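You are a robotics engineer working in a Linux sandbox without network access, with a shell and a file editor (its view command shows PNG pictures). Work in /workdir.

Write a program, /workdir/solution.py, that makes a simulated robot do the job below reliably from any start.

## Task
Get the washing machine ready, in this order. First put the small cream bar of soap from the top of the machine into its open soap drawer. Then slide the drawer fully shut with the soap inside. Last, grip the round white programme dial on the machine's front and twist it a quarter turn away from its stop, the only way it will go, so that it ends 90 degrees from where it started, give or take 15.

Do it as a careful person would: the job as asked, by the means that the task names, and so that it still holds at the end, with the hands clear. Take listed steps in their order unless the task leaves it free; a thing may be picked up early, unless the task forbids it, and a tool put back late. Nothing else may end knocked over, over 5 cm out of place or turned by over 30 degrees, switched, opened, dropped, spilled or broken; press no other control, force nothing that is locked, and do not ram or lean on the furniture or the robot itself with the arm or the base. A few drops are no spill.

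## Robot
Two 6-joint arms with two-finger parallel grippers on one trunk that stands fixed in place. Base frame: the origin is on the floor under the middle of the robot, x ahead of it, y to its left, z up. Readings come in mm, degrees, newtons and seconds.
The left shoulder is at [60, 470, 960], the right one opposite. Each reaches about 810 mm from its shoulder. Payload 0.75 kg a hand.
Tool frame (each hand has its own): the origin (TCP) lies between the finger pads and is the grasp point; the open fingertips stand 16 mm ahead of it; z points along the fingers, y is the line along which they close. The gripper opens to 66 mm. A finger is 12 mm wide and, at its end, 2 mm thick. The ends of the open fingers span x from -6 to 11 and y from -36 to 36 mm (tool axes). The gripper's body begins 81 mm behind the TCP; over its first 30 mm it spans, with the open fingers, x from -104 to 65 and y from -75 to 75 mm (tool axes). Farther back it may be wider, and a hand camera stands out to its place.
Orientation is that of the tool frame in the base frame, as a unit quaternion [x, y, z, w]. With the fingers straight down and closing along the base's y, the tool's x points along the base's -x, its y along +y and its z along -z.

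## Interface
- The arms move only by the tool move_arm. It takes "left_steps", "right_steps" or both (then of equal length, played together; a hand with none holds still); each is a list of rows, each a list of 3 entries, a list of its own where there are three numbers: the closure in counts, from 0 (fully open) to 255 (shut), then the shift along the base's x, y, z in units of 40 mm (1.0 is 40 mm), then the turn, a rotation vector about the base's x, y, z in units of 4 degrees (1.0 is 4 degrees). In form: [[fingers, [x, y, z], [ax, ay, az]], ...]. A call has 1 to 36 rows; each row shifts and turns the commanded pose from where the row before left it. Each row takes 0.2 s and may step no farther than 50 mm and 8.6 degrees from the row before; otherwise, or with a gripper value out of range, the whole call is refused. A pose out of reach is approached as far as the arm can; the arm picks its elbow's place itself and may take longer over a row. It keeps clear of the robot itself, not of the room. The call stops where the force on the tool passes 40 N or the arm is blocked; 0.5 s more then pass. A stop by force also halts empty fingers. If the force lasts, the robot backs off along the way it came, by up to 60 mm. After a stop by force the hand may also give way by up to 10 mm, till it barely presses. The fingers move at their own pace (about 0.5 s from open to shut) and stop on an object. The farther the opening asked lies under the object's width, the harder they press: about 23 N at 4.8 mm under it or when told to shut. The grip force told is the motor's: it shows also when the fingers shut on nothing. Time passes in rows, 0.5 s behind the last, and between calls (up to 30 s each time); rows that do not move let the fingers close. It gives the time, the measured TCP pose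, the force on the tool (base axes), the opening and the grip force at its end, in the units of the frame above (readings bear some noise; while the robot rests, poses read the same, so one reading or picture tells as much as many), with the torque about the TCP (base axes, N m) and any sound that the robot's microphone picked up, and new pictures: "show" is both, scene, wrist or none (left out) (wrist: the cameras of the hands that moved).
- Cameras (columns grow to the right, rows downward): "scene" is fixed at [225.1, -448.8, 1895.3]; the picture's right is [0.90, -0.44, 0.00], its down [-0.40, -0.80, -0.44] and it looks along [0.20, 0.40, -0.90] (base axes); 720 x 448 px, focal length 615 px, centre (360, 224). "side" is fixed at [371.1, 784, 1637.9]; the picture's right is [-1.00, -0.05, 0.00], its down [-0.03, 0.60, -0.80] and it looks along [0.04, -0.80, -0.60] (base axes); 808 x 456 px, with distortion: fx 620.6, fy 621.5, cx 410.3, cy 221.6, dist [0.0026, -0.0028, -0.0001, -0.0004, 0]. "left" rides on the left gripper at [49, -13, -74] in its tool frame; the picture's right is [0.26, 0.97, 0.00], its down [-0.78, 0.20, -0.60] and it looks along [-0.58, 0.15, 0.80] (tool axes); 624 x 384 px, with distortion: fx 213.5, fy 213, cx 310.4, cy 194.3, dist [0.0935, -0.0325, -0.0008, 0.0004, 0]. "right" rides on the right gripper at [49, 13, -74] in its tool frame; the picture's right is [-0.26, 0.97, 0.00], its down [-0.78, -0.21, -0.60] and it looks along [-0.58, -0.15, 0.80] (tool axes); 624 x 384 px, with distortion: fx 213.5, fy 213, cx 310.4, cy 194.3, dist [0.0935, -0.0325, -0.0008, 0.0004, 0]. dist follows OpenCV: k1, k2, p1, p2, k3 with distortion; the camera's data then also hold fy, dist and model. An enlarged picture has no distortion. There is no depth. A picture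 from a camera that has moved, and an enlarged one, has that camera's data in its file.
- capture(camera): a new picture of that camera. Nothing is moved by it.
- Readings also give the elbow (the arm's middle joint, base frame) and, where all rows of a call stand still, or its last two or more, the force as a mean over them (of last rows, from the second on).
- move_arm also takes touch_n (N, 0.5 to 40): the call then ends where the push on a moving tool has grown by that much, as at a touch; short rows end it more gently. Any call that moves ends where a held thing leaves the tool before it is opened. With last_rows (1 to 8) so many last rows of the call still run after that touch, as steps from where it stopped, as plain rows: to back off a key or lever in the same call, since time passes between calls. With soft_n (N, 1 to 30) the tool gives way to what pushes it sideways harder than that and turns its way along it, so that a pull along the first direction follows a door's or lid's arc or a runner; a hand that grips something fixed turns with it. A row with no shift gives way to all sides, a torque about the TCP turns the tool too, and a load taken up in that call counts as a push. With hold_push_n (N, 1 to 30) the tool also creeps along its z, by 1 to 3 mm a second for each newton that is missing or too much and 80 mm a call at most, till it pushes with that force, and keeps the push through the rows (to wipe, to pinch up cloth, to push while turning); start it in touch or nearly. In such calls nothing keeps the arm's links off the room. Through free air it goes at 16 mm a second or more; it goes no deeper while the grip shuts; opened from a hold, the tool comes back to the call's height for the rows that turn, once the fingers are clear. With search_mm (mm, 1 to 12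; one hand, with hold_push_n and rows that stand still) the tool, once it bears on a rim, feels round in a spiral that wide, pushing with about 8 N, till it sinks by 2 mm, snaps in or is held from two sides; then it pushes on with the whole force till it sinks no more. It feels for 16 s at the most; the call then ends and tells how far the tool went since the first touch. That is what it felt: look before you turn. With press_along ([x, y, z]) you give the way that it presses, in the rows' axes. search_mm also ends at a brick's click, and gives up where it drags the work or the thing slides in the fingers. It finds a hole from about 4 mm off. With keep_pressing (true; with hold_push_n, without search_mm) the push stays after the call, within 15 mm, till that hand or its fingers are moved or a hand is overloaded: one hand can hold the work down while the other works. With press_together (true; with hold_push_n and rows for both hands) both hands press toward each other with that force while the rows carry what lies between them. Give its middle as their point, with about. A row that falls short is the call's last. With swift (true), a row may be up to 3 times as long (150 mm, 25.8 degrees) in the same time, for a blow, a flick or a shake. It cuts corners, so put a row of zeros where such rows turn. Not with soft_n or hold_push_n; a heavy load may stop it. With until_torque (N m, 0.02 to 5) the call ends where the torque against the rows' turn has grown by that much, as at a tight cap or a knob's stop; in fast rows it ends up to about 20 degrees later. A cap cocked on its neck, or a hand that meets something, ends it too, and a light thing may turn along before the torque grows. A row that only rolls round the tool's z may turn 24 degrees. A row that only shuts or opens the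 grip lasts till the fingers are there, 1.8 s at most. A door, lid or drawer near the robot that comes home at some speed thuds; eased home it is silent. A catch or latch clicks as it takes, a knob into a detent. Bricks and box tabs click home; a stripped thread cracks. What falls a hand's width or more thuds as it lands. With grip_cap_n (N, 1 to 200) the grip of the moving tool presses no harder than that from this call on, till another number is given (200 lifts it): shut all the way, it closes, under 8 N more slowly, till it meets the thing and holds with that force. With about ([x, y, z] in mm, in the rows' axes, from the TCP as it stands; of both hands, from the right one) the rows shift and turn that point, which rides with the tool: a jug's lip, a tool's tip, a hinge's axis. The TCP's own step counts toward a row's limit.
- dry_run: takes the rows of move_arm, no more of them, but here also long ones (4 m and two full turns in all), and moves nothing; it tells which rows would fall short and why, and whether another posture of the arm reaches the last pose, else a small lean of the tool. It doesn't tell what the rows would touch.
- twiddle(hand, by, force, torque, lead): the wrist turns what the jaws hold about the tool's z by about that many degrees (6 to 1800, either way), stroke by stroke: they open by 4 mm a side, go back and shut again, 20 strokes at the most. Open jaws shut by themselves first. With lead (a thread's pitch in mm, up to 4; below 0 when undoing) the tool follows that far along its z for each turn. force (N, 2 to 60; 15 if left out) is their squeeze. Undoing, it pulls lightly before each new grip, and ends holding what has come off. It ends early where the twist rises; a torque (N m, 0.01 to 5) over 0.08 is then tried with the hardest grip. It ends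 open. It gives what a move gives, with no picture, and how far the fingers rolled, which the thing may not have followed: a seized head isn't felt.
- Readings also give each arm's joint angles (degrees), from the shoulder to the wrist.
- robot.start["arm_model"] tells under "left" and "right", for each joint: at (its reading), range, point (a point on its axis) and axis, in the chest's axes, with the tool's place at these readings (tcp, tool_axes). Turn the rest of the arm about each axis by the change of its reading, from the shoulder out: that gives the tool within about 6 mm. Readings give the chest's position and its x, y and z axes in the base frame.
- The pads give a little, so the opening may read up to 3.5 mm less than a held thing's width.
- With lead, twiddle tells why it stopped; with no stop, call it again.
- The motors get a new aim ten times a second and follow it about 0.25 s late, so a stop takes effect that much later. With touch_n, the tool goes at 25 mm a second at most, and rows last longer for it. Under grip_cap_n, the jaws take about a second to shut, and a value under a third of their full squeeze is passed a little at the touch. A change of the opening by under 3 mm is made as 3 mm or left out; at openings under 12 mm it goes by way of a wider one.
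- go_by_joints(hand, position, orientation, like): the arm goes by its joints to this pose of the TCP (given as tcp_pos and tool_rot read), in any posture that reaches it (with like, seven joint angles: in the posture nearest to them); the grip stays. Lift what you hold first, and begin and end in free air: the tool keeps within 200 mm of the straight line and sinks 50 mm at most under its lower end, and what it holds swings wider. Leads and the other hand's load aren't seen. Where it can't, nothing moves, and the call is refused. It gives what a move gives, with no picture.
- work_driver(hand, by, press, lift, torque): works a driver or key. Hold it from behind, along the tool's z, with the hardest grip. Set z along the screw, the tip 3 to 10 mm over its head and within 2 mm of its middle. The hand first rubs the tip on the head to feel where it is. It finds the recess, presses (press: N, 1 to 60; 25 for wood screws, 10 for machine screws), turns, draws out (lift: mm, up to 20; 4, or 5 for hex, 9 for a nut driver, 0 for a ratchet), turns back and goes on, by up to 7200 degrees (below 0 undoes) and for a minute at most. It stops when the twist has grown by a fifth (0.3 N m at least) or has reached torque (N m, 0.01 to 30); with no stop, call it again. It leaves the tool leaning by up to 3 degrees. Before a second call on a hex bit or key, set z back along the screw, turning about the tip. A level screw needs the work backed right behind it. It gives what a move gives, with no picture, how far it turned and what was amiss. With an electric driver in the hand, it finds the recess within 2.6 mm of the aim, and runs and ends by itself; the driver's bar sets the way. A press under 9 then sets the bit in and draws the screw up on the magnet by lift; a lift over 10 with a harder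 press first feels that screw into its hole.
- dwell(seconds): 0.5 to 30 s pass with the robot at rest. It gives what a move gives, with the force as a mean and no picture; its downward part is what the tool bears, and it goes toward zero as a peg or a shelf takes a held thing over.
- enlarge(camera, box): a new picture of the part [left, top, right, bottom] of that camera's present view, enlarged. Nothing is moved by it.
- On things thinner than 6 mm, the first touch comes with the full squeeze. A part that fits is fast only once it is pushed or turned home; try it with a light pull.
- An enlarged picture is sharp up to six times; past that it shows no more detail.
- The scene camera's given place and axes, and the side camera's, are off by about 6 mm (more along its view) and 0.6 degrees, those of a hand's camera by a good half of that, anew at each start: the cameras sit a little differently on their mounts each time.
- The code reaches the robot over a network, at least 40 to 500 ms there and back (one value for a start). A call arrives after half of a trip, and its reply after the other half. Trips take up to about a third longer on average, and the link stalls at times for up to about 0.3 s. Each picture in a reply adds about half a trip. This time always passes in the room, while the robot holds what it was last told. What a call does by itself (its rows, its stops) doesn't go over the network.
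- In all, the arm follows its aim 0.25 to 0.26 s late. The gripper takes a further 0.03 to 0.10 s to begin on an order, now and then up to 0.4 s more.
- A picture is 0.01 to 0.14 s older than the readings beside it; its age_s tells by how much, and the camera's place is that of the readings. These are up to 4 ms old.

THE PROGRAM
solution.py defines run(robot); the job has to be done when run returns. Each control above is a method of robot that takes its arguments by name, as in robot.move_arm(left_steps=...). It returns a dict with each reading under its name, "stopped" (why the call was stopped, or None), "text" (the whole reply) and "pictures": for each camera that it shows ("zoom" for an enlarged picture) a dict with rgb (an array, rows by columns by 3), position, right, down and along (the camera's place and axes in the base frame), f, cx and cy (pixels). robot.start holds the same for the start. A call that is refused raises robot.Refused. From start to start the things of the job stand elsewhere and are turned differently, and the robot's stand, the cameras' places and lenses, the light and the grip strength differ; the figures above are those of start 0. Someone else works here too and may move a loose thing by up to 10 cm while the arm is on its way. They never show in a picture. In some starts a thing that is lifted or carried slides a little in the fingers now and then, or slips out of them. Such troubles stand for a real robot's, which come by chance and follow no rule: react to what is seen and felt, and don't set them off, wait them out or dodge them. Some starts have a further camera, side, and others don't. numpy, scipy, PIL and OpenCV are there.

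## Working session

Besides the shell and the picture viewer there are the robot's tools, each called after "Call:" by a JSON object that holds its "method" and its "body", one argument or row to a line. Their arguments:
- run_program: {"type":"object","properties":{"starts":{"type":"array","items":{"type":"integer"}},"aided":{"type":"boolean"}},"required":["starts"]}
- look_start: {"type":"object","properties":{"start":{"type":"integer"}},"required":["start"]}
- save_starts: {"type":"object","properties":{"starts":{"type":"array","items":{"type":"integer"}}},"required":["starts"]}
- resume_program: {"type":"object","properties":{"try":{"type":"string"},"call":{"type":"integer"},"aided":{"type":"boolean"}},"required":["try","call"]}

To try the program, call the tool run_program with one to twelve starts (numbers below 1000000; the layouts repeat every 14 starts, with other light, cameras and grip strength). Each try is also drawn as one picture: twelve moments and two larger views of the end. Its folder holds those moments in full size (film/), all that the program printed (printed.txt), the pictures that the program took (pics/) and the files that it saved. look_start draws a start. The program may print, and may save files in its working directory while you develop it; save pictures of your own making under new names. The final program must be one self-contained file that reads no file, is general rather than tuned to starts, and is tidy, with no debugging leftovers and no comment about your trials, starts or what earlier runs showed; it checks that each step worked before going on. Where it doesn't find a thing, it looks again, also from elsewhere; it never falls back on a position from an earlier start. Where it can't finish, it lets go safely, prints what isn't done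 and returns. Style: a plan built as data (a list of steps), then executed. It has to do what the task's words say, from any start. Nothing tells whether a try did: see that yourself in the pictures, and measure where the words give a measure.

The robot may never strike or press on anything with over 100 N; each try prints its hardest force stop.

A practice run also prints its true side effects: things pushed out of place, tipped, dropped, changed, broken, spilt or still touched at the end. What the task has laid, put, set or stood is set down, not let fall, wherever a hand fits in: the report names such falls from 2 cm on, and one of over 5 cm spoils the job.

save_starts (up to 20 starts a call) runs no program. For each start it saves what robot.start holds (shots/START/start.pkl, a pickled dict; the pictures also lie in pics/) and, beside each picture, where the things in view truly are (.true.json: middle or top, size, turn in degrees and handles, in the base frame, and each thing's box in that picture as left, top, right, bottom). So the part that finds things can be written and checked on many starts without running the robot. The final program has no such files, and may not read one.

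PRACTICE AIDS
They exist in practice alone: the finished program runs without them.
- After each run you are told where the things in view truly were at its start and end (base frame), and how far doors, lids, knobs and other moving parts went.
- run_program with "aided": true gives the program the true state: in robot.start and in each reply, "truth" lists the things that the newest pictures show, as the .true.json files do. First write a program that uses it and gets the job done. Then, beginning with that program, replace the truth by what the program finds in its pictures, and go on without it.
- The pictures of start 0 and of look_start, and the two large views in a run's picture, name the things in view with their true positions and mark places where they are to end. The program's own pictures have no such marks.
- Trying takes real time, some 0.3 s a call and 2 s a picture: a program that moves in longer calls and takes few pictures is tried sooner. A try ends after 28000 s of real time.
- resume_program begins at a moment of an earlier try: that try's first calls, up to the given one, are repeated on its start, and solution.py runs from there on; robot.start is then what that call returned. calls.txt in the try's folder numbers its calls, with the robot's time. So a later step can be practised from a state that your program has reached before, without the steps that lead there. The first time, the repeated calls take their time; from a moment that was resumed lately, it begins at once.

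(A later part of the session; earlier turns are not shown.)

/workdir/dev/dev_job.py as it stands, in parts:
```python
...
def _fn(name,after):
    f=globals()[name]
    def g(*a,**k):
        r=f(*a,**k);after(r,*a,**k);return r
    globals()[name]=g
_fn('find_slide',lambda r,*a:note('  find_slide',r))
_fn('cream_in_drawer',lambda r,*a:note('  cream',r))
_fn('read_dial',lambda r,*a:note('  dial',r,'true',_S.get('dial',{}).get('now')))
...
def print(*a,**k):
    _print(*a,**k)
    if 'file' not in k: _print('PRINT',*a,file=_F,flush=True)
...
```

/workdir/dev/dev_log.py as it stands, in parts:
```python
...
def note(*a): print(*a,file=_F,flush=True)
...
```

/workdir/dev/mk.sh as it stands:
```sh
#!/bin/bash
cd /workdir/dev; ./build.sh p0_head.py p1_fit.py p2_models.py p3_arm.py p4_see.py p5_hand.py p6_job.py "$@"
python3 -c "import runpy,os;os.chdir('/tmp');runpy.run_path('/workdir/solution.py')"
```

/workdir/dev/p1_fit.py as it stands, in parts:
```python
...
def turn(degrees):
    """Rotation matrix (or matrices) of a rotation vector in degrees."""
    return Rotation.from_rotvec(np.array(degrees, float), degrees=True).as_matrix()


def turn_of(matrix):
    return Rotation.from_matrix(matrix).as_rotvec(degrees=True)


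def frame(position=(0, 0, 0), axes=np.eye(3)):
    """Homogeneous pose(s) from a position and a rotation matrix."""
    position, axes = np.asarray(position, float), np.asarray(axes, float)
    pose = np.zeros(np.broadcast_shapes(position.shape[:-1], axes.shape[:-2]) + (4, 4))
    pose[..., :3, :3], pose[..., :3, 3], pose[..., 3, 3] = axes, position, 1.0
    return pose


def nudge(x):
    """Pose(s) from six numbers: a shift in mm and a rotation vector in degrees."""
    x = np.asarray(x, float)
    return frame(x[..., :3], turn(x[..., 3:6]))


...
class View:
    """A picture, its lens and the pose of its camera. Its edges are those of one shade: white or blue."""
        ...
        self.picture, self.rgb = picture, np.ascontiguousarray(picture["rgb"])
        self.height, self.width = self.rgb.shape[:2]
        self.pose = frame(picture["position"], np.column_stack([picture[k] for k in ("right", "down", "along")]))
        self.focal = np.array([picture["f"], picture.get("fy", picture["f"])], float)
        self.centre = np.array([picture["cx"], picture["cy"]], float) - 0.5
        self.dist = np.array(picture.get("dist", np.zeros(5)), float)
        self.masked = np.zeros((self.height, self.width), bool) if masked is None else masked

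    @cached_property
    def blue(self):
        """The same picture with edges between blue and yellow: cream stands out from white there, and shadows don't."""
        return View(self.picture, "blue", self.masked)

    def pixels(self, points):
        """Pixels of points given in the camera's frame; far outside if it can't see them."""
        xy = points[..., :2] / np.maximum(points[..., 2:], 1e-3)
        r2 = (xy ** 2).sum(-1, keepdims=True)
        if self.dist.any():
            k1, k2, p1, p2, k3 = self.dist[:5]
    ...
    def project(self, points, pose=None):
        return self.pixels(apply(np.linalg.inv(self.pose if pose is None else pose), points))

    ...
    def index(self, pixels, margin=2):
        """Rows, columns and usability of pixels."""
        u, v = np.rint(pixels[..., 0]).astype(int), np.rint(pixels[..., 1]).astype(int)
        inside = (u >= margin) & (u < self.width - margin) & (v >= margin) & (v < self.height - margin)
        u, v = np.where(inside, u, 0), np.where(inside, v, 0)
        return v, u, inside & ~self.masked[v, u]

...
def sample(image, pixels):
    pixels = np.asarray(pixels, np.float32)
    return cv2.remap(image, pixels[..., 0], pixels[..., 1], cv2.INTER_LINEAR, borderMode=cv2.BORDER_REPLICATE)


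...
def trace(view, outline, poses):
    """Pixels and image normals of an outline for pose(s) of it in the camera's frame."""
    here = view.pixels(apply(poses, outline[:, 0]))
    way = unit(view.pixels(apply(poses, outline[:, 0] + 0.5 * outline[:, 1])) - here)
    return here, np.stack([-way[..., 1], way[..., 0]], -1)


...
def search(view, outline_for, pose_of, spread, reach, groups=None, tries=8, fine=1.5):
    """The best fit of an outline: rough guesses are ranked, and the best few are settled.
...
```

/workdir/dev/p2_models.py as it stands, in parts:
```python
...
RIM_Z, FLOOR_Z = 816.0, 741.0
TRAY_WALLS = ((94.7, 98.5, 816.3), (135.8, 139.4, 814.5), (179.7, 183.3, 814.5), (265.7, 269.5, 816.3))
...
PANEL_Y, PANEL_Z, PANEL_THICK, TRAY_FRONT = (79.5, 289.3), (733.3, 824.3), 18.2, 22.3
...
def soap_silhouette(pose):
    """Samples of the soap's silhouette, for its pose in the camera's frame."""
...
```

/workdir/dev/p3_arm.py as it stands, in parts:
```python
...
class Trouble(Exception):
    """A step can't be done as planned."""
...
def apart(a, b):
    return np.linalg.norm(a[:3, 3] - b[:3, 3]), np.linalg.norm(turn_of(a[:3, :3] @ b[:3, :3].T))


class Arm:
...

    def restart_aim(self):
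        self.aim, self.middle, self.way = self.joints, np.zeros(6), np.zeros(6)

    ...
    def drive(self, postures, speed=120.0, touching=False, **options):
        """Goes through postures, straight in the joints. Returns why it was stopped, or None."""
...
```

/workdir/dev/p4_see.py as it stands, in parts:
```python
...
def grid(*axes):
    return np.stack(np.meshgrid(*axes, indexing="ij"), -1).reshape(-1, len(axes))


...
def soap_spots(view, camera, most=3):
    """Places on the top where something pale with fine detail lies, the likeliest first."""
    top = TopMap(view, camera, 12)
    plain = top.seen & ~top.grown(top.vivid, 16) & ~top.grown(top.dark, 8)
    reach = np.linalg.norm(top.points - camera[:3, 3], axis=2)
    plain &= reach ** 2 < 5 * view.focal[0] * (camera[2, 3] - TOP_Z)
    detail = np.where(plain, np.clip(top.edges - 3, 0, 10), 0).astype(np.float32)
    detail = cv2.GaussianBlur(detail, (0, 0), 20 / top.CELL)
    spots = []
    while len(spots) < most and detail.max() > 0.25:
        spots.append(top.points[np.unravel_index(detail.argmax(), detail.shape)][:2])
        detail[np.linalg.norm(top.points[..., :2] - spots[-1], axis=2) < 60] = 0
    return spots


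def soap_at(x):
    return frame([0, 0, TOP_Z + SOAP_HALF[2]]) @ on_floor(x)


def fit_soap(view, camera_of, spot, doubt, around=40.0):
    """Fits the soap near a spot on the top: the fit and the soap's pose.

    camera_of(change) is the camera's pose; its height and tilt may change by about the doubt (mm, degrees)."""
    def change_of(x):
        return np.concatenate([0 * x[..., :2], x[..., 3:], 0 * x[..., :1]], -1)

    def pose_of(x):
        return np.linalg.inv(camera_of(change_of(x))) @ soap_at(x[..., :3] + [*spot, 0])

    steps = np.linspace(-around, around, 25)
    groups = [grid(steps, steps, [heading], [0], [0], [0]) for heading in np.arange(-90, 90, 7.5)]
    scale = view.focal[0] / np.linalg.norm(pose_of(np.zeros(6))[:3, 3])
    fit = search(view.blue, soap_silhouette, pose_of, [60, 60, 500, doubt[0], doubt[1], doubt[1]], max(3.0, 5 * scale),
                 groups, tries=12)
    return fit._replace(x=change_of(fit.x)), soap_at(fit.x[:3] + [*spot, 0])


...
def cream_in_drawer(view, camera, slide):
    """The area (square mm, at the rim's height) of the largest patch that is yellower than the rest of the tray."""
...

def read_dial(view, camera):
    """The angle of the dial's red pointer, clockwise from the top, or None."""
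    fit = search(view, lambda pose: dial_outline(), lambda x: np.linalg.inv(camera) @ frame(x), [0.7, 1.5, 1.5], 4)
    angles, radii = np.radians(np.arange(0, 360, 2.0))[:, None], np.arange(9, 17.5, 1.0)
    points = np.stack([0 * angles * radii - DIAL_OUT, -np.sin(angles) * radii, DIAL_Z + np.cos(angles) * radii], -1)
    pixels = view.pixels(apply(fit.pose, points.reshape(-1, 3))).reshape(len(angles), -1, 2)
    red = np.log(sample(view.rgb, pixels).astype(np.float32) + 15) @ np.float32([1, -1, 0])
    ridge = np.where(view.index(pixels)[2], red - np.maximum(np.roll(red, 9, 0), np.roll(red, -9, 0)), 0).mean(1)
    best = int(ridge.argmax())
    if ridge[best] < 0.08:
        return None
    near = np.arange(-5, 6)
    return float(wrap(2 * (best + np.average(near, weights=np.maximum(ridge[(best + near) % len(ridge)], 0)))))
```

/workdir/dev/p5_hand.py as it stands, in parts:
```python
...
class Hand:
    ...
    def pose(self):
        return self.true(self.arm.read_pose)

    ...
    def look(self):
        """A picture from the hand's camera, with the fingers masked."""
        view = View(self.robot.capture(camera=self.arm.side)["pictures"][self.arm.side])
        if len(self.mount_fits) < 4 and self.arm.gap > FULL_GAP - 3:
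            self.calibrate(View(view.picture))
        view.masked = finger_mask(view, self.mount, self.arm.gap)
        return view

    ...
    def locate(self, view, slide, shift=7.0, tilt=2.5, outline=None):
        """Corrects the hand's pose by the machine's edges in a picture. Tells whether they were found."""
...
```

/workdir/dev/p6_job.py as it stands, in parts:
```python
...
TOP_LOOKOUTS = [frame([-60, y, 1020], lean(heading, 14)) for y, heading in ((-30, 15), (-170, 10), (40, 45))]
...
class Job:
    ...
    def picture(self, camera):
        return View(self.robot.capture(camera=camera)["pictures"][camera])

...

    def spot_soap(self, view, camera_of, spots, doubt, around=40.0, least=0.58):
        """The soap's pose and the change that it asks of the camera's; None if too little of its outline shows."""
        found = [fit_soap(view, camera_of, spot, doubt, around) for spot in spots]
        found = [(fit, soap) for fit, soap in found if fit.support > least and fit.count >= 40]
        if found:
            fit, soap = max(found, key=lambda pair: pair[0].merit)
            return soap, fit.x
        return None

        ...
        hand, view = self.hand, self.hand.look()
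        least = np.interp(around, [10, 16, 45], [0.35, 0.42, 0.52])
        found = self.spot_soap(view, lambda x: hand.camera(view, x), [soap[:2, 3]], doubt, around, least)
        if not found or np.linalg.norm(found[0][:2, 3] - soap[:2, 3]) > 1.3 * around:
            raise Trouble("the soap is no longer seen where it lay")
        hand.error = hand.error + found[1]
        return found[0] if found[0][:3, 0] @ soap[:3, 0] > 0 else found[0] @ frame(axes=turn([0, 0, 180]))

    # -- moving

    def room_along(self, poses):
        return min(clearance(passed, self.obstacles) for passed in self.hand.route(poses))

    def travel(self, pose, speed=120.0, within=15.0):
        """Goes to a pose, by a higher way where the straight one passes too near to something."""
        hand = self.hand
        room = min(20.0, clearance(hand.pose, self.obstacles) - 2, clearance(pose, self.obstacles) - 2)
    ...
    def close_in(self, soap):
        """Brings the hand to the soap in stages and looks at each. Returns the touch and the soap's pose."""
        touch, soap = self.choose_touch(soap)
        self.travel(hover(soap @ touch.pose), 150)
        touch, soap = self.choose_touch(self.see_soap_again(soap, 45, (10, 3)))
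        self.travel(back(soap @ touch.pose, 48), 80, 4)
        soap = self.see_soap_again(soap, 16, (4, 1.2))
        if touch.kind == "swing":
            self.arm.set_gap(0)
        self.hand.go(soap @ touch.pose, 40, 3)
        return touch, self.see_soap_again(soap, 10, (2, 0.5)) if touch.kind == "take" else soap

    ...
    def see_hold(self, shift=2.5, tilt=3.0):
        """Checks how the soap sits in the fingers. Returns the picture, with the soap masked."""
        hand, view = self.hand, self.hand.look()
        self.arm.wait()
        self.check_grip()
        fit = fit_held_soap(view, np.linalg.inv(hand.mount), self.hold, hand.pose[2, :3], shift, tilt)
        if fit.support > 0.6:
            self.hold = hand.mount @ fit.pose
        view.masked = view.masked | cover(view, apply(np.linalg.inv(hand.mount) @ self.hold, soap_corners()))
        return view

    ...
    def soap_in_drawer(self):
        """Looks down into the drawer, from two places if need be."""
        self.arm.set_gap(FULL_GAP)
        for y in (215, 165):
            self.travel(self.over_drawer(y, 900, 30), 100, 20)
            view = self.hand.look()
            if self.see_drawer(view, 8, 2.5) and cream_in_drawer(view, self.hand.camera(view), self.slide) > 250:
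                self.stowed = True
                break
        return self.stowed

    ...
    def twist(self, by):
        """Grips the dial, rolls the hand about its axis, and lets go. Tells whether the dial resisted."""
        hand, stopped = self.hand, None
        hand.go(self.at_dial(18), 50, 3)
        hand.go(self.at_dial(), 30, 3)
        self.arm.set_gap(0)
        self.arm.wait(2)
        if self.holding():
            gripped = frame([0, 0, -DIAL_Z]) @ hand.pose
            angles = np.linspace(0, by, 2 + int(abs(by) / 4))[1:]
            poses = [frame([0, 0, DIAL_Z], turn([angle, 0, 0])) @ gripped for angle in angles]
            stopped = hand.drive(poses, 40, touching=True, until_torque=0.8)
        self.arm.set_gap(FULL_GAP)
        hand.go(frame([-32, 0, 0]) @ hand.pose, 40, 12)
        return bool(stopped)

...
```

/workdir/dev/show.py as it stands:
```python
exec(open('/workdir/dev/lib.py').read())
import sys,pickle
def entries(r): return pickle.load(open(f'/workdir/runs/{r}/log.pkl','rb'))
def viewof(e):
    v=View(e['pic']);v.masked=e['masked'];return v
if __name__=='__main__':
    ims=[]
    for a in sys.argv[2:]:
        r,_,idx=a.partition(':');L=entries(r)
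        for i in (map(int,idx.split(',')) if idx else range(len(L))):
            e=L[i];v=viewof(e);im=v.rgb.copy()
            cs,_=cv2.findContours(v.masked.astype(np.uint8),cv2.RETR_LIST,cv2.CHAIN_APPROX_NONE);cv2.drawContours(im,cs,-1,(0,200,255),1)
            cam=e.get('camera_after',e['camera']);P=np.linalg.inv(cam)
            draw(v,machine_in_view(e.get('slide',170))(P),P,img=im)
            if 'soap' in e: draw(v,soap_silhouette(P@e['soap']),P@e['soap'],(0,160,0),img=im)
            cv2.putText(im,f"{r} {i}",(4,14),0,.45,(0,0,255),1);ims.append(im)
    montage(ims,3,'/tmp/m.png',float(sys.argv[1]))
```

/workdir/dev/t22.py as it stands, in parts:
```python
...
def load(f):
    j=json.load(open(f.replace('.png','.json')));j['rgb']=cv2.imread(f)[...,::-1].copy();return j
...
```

```bash
cd /workdir/dev; python3 - <<'EOF'
def edit(name,*pairs):
    s=open(name).read()
    for a,b in pairs:
        assert s.count(a)==1,(name,a,s.count(a))
        s=s.replace(a,b)
    open(name,'w').write(s)
def between(name,a,b,new):
    s=open(name).read();i=s.index(a);j=s.index(b,i)
    open(name,'w').write(s[:i]+new+s[j:])

edit('p1_fit.py',
('''    @cached_property
    def slope(self):
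''','''    def glare(self, pixels):
        """The share of the usable ones among these pixels that lie in overexposed white."""
        rows, columns, usable = self.index(pixels)
        white = cv2.erode(self.rgb.min(2), np.ones((5, 5), np.uint8)) > 240
        return (white[rows, columns] & usable).sum() / max(usable.sum(), 1)

    @cached_property
    def slope(self):
'''))

between('p4_see.py','def fit_soap(','def read_dial(','''class Scope(NamedTuple):
    """How far from a guess the soap is sought, how doubtful the camera's pose is, and how much outline has to show."""
    around: float
    turned: float
    height: float
    tilt: float
    support: float


FROM_AFAR = Scope(around=40, turned=90, height=2, tilt=0.5, support=0.58)
FROM_ABOVE = Scope(around=45, turned=90, height=10, tilt=3, support=0.58)
FROM_NEAR = Scope(around=16, turned=7.5, height=4, tilt=1.2, support=0.42)
AT_HAND = Scope(around=10, turned=7.5, height=2, tilt=0.5, support=0.35)


def fit_soap(view, camera_of, guess, scope):
    """Fits the soap near a guess (x, y, heading) on the top: the fit and the soap's pose.

    camera_of(change) is the camera's pose; the fit's x is the change of its height and tilt."""
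    def change_of(x):
        return np.concatenate([0 * x[..., :2], x[..., 3:], 0 * x[..., :1]], -1)

    def pose_of(x):
        return np.linalg.inv(camera_of(change_of(x))) @ soap_at(x[..., :3] + guess)

    steps = np.linspace(-scope.around, scope.around, 25)
    groups = [grid(steps, steps, [turned], [0], [0], [0]) for turned in np.arange(-scope.turned, scope.turned + 1, 7.5)]
    reach = max(3.0, 5 * view.focal[0] / np.linalg.norm(pose_of(np.zeros(6))[:3, 3]))
    fit = search(view.blue, soap_silhouette, pose_of, [60, 60, 500, scope.height, scope.tilt, scope.tilt], reach,
                 groups, tries=12)
    return fit._replace(x=change_of(fit.x)), soap_at(fit.x[:3] + guess)


def fit_held_soap(view, tool, hold, up, shift, tilt):
    """The soap's pose in the fingers, where it may have sunk under its weight; as before if it isn't seen well.

    The tool's pose is given in the camera's frame."""
    def pose_of(x):
        return tool @ frame(x[..., :3] + x[..., 6:] * up) @ hold @ frame(axes=turn(x[..., 3:6]))

    if view.glare(trace(view, soap_silhouette(tool @ hold), tool @ hold)[0]) > 0.2:
        return hold
    fit = search(view.blue, soap_silhouette, pose_of, [shift, 1, shift, 0.6 * tilt, tilt, 2, 10], 8, tries=16)
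    return np.linalg.inv(tool) @ fit.pose if fit.support > 0.6 else hold


def soap_in_tray(view, camera, slide):
    """Tells whether the tray shows the soap's purple print, or a cream patch of about its size."""
    xs, ys = np.arange(TRAY_FRONT - slide + 6, -4, 1.0), np.arange(TRAY_WALLS[0][1] + 2, TRAY_WALLS[3][0] - 2, 1.0)
    if len(xs) < 80:
        return False
    pixels = view.project(grid(xs, ys, [RIM_Z]), camera).reshape(len(xs), len(ys), 2)
    seen = cv2.erode(view.index(pixels)[2].astype(np.uint8), np.ones((7, 7), np.uint8)) > 0
    colour = cv2.GaussianBlur(np.log(sample(view.rgb, pixels).astype(np.float32) + 25), (0, 0), 0.8)
    purple = cv2.morphologyEx(colour @ np.float32([0.6, -1, 0.4]), cv2.MORPH_TOPHAT, np.ones((11, 11), np.uint8))
    yellow = np.where(seen, colour @ np.float32([0.75, 0.25, -1]), np.float32(9))
    yellow = cv2.morphologyEx(yellow, cv2.MORPH_TOPHAT, np.ones((71, 1), np.uint8))
    cream = cv2.morphologyEx((seen & (yellow > 0.05)).astype(np.uint8), cv2.MORPH_OPEN, np.ones((17, 17), np.uint8))
    patch = cv2.connectedComponentsWithStats(cream)[2][1:, cv2.CC_STAT_AREA].max(initial=0)
    return bool((seen & (purple > 0.06)).sum() > 50 or patch > 1200)


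''')

between('p6_job.py','    def spot_soap(','    # -- moving','''    def spot_soap(self, view, camera_of, guesses, scope):
        """The soap's pose and the change that it asks of the camera's; None if too little of its outline shows."""
        found = [fit_soap(view, camera_of, guess, scope) for guess in guesses]
        found = [(fit, soap) for fit, soap in found if fit.support > scope.support and fit.count >= 40]
        if found:
            fit, soap = max(found, key=lambda pair: pair[0].merit)
            return soap, fit.x
        return None

    def find_soap(self):
        """Looks for the soap on the top, from several places if need be."""
        hand = self.hand
        for lookout in TOP_LOOKOUTS:
            self.travel(lookout, speed=200, within=25)
            view = hand.look()
            hand.locate(view, self.slide, 12, 3)
            spots = soap_spots(view, hand.camera(view), 2)
            found = self.spot_soap(view, lambda x: hand.camera(view, x), spots, FROM_AFAR)
            if found:
                return found[0]
            for name, camera in self.fixed_cameras.items():
                view = self.picture(name)
                found = self.spot_soap(view, lambda x: camera @ nudge(0 * x), soap_spots(view, camera), FROM_AFAR)
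                if found:
                    return found[0]
        raise Trouble("the soap is not to be seen on the machine")

    def see_soap_again(self, soap, scope):
        """The soap's pose, if it still lies about there. The hand's height and tilt are corrected by it."""
        hand, guess = self.hand, np.r_[soap[:2, 3], turn_of(soap[:3, :3])[2]]
        for _ in range(3):
            view = hand.look()
            seen, change = self.spot_soap(view, lambda x: hand.camera(view, x), [guess], scope) or (None, None)
            if seen is not None and apart(seen, soap)[0] <= 1.3 * scope.around:
                hand.error = hand.error + change
                return seen if seen[:3, 0] @ soap[:3, 0] > 0 else seen @ frame(axes=turn([0, 0, 180]))
        raise Trouble("the soap is no longer seen where it lay")

''')
edit('p4_see.py',
('''    """Places on the top where something pale with fine detail lies, the likeliest first."""''','''    """Places on the top (x, y and no heading) where something pale with fine detail lies, the likeliest first."""'''),
('''        spots.append(top.points[np.unravel_index(detail.argmax(), detail.shape)][:2])
        detail[np.linalg.norm(top.points[..., :2] - spots[-1], axis=2) < 60] = 0
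''','''        spots.append(top.points[np.unravel_index(detail.argmax(), detail.shape)] * [1, 1, 0])
        detail[np.linalg.norm(top.points[..., :2] - spots[-1][:2], axis=2) < 60] = 0
'''))
edit('p6_job.py',
("self.see_soap_again(soap, 45, (10, 3))","self.see_soap_again(soap, FROM_ABOVE)"),
("self.see_soap_again(soap, 16, (4, 1.2))","self.see_soap_again(soap, FROM_NEAR)"),
("self.see_soap_again(soap, 10, (2, 0.5))","self.see_soap_again(soap, AT_HAND)"),
('''        fit = fit_held_soap(view, np.linalg.inv(hand.mount), self.hold, hand.pose[2, :3], shift, tilt)
        if fit.support > 0.6:
            self.hold = hand.mount @ fit.pose
''','''        self.hold = fit_held_soap(view, np.linalg.inv(hand.mount), self.hold, hand.pose[2, :3], shift, tilt)
'''),
("cream_in_drawer(view, self.hand.camera(view), self.slide) > 250:","soap_in_tray(view, self.hand.camera(view), self.slide):"),
('''touching=True, until_torque=0.8)
''','''touching=True, until_torque=0.8)
            self.arm.relax()
'''))
edit('p3_arm.py',
('''    def restart_aim(self):
''','''    def relax(self):
        """Takes the aim back to where the joints have got to, so that the hand stops pressing."""
        self.drive([self.joints], touching=True)

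    def restart_aim(self):
'''))
edit('dev_job.py',("_fn('cream_in_drawer',lambda r,*a:note('  cream',r))","_fn('soap_in_tray',lambda r,*a:note('  tray',r))"))
EOF
./mk.sh; awk 'length>120{print FILENAME": "FNR": "length}' p*.py; cat lib.py | head -5
cat > t24.py <<'EOF'
exec(open('show.py').read().split("if __name__")[0])
D=[x for x in pickle.load(open('drawer_set.pkl','rb')) if x['kind']=='check']+[x for x in pickle.load(open('extra_set.pkl','rb')) if x['i'] not in('030','028')]
D[-1]['inside']=True
cc=cv2.connectedComponentsWithStats;last=[0]
def spy(m):
    r=cc(m);last[0]=int(r[2][1:,cv2.CC_STAT_AREA].max(initial=0));return r
cv2.connectedComponentsWithStats=spy
rng=np.random.default_rng(0);R=[]
for x in D:
    v=View(x['pic']);v.masked=x['masked']
    for k in range(6):
        cam=x['cam']@nudge(rng.normal(size=6)*[2,2,2,.4,.4,.4]*(k>0))
        R.append((x['r'],x['i'],bool(x['inside']),soap_in_tray(v,cam,x['slide']+rng.integers(-3,4)*(k>0)),last[0]))
print(len(R),'wrong',[r for r in R if r[2]!=r[3]])
print('patch in',sorted(r[4] for r in R if r[2])[:12],'empty',sorted(r[4] for r in R if not r[2])[-8:])
EOF
python3 t24.py
```

```text
for _f in ('p0_head.py','p1_fit.py','p2_models.py','p3_arm.py','p4_see.py'): exec(open('/workdir/dev/'+_f).read())
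from data import *
from util import montage
import time
np.set_printoptions(precision=1,suppress=True,linewidth=200)
402 wrong [('014_start12', 5, False, True, 245)]
patch in [1738, 1755, 1756, 1769, 1770, 1771, 1772, 1788, 1793, 1795, 1808, 1817] empty [625, 645, 690, 702, 722, 782, 842, 945]
```

```bash
cd /workdir/dev; cat > t25.py <<'EOF'
exec(open('show.py').read().split("if __name__")[0])
D=[x for x in pickle.load(open('drawer_set.pkl','rb')) if x['kind']=='check']+[x for x in pickle.load(open('extra_set.pkl','rb')) if x['i'] not in('030','028')]
D[-1]['inside']=True
def feats(view,camera,slide,m):
    xs, ys = np.arange(TRAY_FRONT - slide + 6, -4, 1.0), np.arange(TRAY_WALLS[0][1] + m, TRAY_WALLS[3][0] - m, 1.0)
    pixels = view.project(grid(xs, ys, [RIM_Z]), camera).reshape(len(xs), len(ys), 2)
    seen = cv2.erode(view.index(pixels)[2].astype(np.uint8), np.ones((7, 7), np.uint8)) > 0
    colour = cv2.GaussianBlur(np.log(sample(view.rgb, pixels).astype(np.float32) + 25), (0, 0), 0.8)
    p=cv2.morphologyEx(colour[...,[0,2]]-colour[...,1:2], cv2.MORPH_TOPHAT, np.ones((11, 11), np.uint8)).min(2)
    yellow = np.where(seen, colour @ np.float32([0.75, 0.25, -1]), np.float32(9))
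    yellow = cv2.morphologyEx(yellow, cv2.MORPH_TOPHAT, np.ones((71, 1), np.uint8))
    cream = cv2.morphologyEx((seen & (yellow > 0.05)).astype(np.uint8), cv2.MORPH_OPEN, np.ones((17, 17), np.uint8))
    patch = cv2.connectedComponentsWithStats(cream)[2][1:, cv2.CC_STAT_AREA].max(initial=0)
    return [int((seen&(p>t)).sum()) for t in (0.035,0.045,0.06)]+[int(patch)]
for m in (2,8):
    rng=np.random.default_rng(0);R=[]
    for x in D:
        v=View(x['pic']);v.masked=x['masked']
        for k in range(4 if x['inside'] else 40):
            cam=x['cam']@nudge(rng.normal(size=6)*[2,2,2,.4,.4,.4]*(k>0))
            R.append((bool(x['inside']),*feats(v,cam,x['slide']+rng.integers(-3,4)*(k>0),m)))
    for k,n in enumerate(('.035','.045','.06','patch')):
        print(m,n,'in',sorted(r[1+k] for r in R if r[0])[:20:2],'empty',sorted(r[1+k] for r in R if not r[0])[-6:])
EOF
python3 t25.py
```

```text
2 .035 in [170, 181, 262, 270, 272, 277, 285, 289, 299, 301] empty [7, 26, 30, 32, 39, 116]
2 .045 in [137, 144, 201, 206, 207, 213, 221, 225, 232, 233] empty [4, 18, 23, 26, 30, 98]
2 .06 in [88, 89, 92, 94, 96, 100, 101, 102, 104, 105] empty [0, 8, 17, 17, 23, 85]
2 patch in [1708, 1746, 1768, 1778, 1798, 1814, 1855, 1859, 1871, 1879] empty [829, 842, 861, 861, 887, 939]
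8 .035 in [170, 181, 264, 271, 272, 277, 285, 291, 299, 301] empty [4, 4, 4, 4, 4, 5]
8 .045 in [137, 144, 201, 204, 207, 213, 221, 225, 232, 233] empty [2, 2, 2, 2, 2, 2]
8 .06 in [88, 89, 92, 94, 96, 100, 101, 102, 104, 105] empty [0, 0, 0, 0, 0, 0]
8 patch in [1708, 1746, 1768, 1778, 1798, 1814, 1855, 1859, 1871, 1879] empty [829, 842, 861, 861, 887, 939]
```

```bash
cd /workdir/dev && grep -n "def soap_in_tray" -A45 p4_see.py && cat t24.py && cat t25.py
```

```text
165:def soap_in_tray(view, camera, slide):
166-    """Tells whether the tray shows the soap's purple print, or a cream patch of about its size."""
167-    xs, ys = np.arange(TRAY_FRONT - slide + 6, -4, 1.0), np.arange(TRAY_WALLS[0][1] + 2, TRAY_WALLS[3][0] - 2, 1.0)
168-    if len(xs) < 80:
169-        return False
170-    pixels = view.project(grid(xs, ys, [RIM_Z]), camera).reshape(len(xs), len(ys), 2)
171-    seen = cv2.erode(view.index(pixels)[2].astype(np.uint8), np.ones((7, 7), np.uint8)) > 0
172-    colour = cv2.GaussianBlur(np.log(sample(view.rgb, pixels).astype(np.float32) + 25), (0, 0), 0.8)
173-    purple = cv2.morphologyEx(colour @ np.float32([0.6, -1, 0.4]), cv2.MORPH_TOPHAT, np.ones((11, 11), np.uint8))
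174-    yellow = np.where(seen, colour @ np.float32([0.75, 0.25, -1]), np.float32(9))
175-    yellow = cv2.morphologyEx(yellow, cv2.MORPH_TOPHAT, np.ones((71, 1), np.uint8))
176-    cream = cv2.morphologyEx((seen & (yellow > 0.05)).astype(np.uint8), cv2.MORPH_OPEN, np.ones((17, 17), np.uint8))
177-    patch = cv2.connectedComponentsWithStats(cream)[2][1:, cv2.CC_STAT_AREA].max(initial=0)
178-    return bool((seen & (purple > 0.06)).sum() > 50 or patch > 1200)
179-
180-
181-def read_dial(view, camera):
182-    """The angle of the dial's red pointer, clockwise from the top, or None."""
183-    fit = search(view, lambda pose: dial_outline(), lambda x: np.linalg.inv(camera) @ frame(x), [0.7, 1.5, 1.5], 4)
184-    angles, radii = np.radians(np.arange(0, 360, 2.0))[:, None], np.arange(9, 17.5, 1.0)
185-    points = np.stack([0 * angles * radii - DIAL_OUT, -np.sin(angles) * radii, DIAL_Z + np.cos(angles) * radii], -1)
186-    pixels = view.pixels(apply(fit.pose, points.reshape(-1, 3))).reshape(len(angles), -1, 2)
187-    red = np.log(sample(view.rgb, pixels).astype(np.float32) + 15) @ np.float32([1, -1, 0])
188-    ridge = np.where(view.index(pixels)[2], red - np.maximum(np.roll(red, 9, 0), np.roll(red, -9, 0)), 0).mean(1)
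189-    best = int(ridge.argmax())
190-    if ridge[best] < 0.08:
191-        return None
192-    near = np.arange(-5, 6)
193-    return float(wrap(2 * (best + np.average(near, weights=np.maximum(ridge[(best + near) % len(ridge)], 0)))))
194-
195-
exec(open('show.py').read().split("if __name__")[0])
D=[x for x in pickle.load(open('drawer_set.pkl','rb')) if x['kind']=='check']+[x for x in pickle.load(open('extra_set.pkl','rb')) if x['i'] not in('030','028')]
D[-1]['inside']=True
cc=cv2.connectedComponentsWithStats;last=[0]
def spy(m):
    r=cc(m);last[0]=int(r[2][1:,cv2.CC_STAT_AREA].max(initial=0));return r
cv2.connectedComponentsWithStats=spy
rng=np.random.default_rng(0);R=[]
for x in D:
    v=View(x['pic']);v.masked=x['masked']
    for k in range(6):
        cam=x['cam']@nudge(rng.normal(size=6)*[2,2,2,.4,.4,.4]*(k>0))
        R.append((x['r'],x['i'],bool(x['inside']),soap_in_tray(v,cam,x['slide']+rng.integers(-3,4)*(k>0)),last[0]))
print(len(R),'wrong',[r for r in R if r[2]!=r[3]])
print('patch in',sorted(r[4] for r in R if r[2])[:12],'empty',sorted(r[4] for r in R if not r[2])[-8:])
exec(open('show.py').read().split("if __name__")[0])
D=[x for x in pickle.load(open('drawer_set.pkl','rb')) if x['kind']=='check']+[x for x in pickle.load(open('extra_set.pkl','rb')) if x['i'] not in('030','028')]
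D[-1]['inside']=True
def feats(view,camera,slide,m):
    xs, ys = np.arange(TRAY_FRONT - slide + 6, -4, 1.0), np.arange(TRAY_WALLS[0][1] + m, TRAY_WALLS[3][0] - m, 1.0)
    pixels = view.project(grid(xs, ys, [RIM_Z]), camera).reshape(len(xs), len(ys), 2)
    seen = cv2.erode(view.index(pixels)[2].astype(np.uint8), np.ones((7, 7), np.uint8)) > 0
    colour = cv2.GaussianBlur(np.log(sample(view.rgb, pixels).astype(np.float32) + 25), (0, 0), 0.8)
    p=cv2.morphologyEx(colour[...,[0,2]]-colour[...,1:2], cv2.MORPH_TOPHAT, np.ones((11, 11), np.uint8)).min(2)
    yellow = np.where(seen, colour @ np.float32([0.75, 0.25, -1]), np.float32(9))
    yellow = cv2.morphologyEx(yellow, cv2.MORPH_TOPHAT, np.ones((71, 1), np.uint8))
    cream = cv2.morphologyEx((seen & (yellow > 0.05)).astype(np.uint8), cv2.MORPH_OPEN, np.ones((17, 17), np.uint8))
    patch = cv2.connectedComponentsWithStats(cream)[2][1:, cv2.CC_STAT_AREA].max(initial=0)
    return [int((seen&(p>t)).sum()) for t in (0.035,0.045,0.06)]+[int(patch)]
for m in (2,8):
    rng=np.random.default_rng(0);R=[]
    for x in D:
        v=View(x['pic']);v.masked=x['masked']
        for k in range(4 if x['inside'] else 40):
            cam=x['cam']@nudge(rng.normal(size=6)*[2,2,2,.4,.4,.4]*(k>0))
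            R.append((bool(x['inside']),*feats(v,cam,x['slide']+rng.integers(-3,4)*(k>0),m)))
    for k,n in enumerate(('.035','.045','.06','patch')):
        print(m,n,'in',sorted(r[1+k] for r in R if r[0])[:20:2],'empty',sorted(r[1+k] for r in R if not r[0])[-6:])
```

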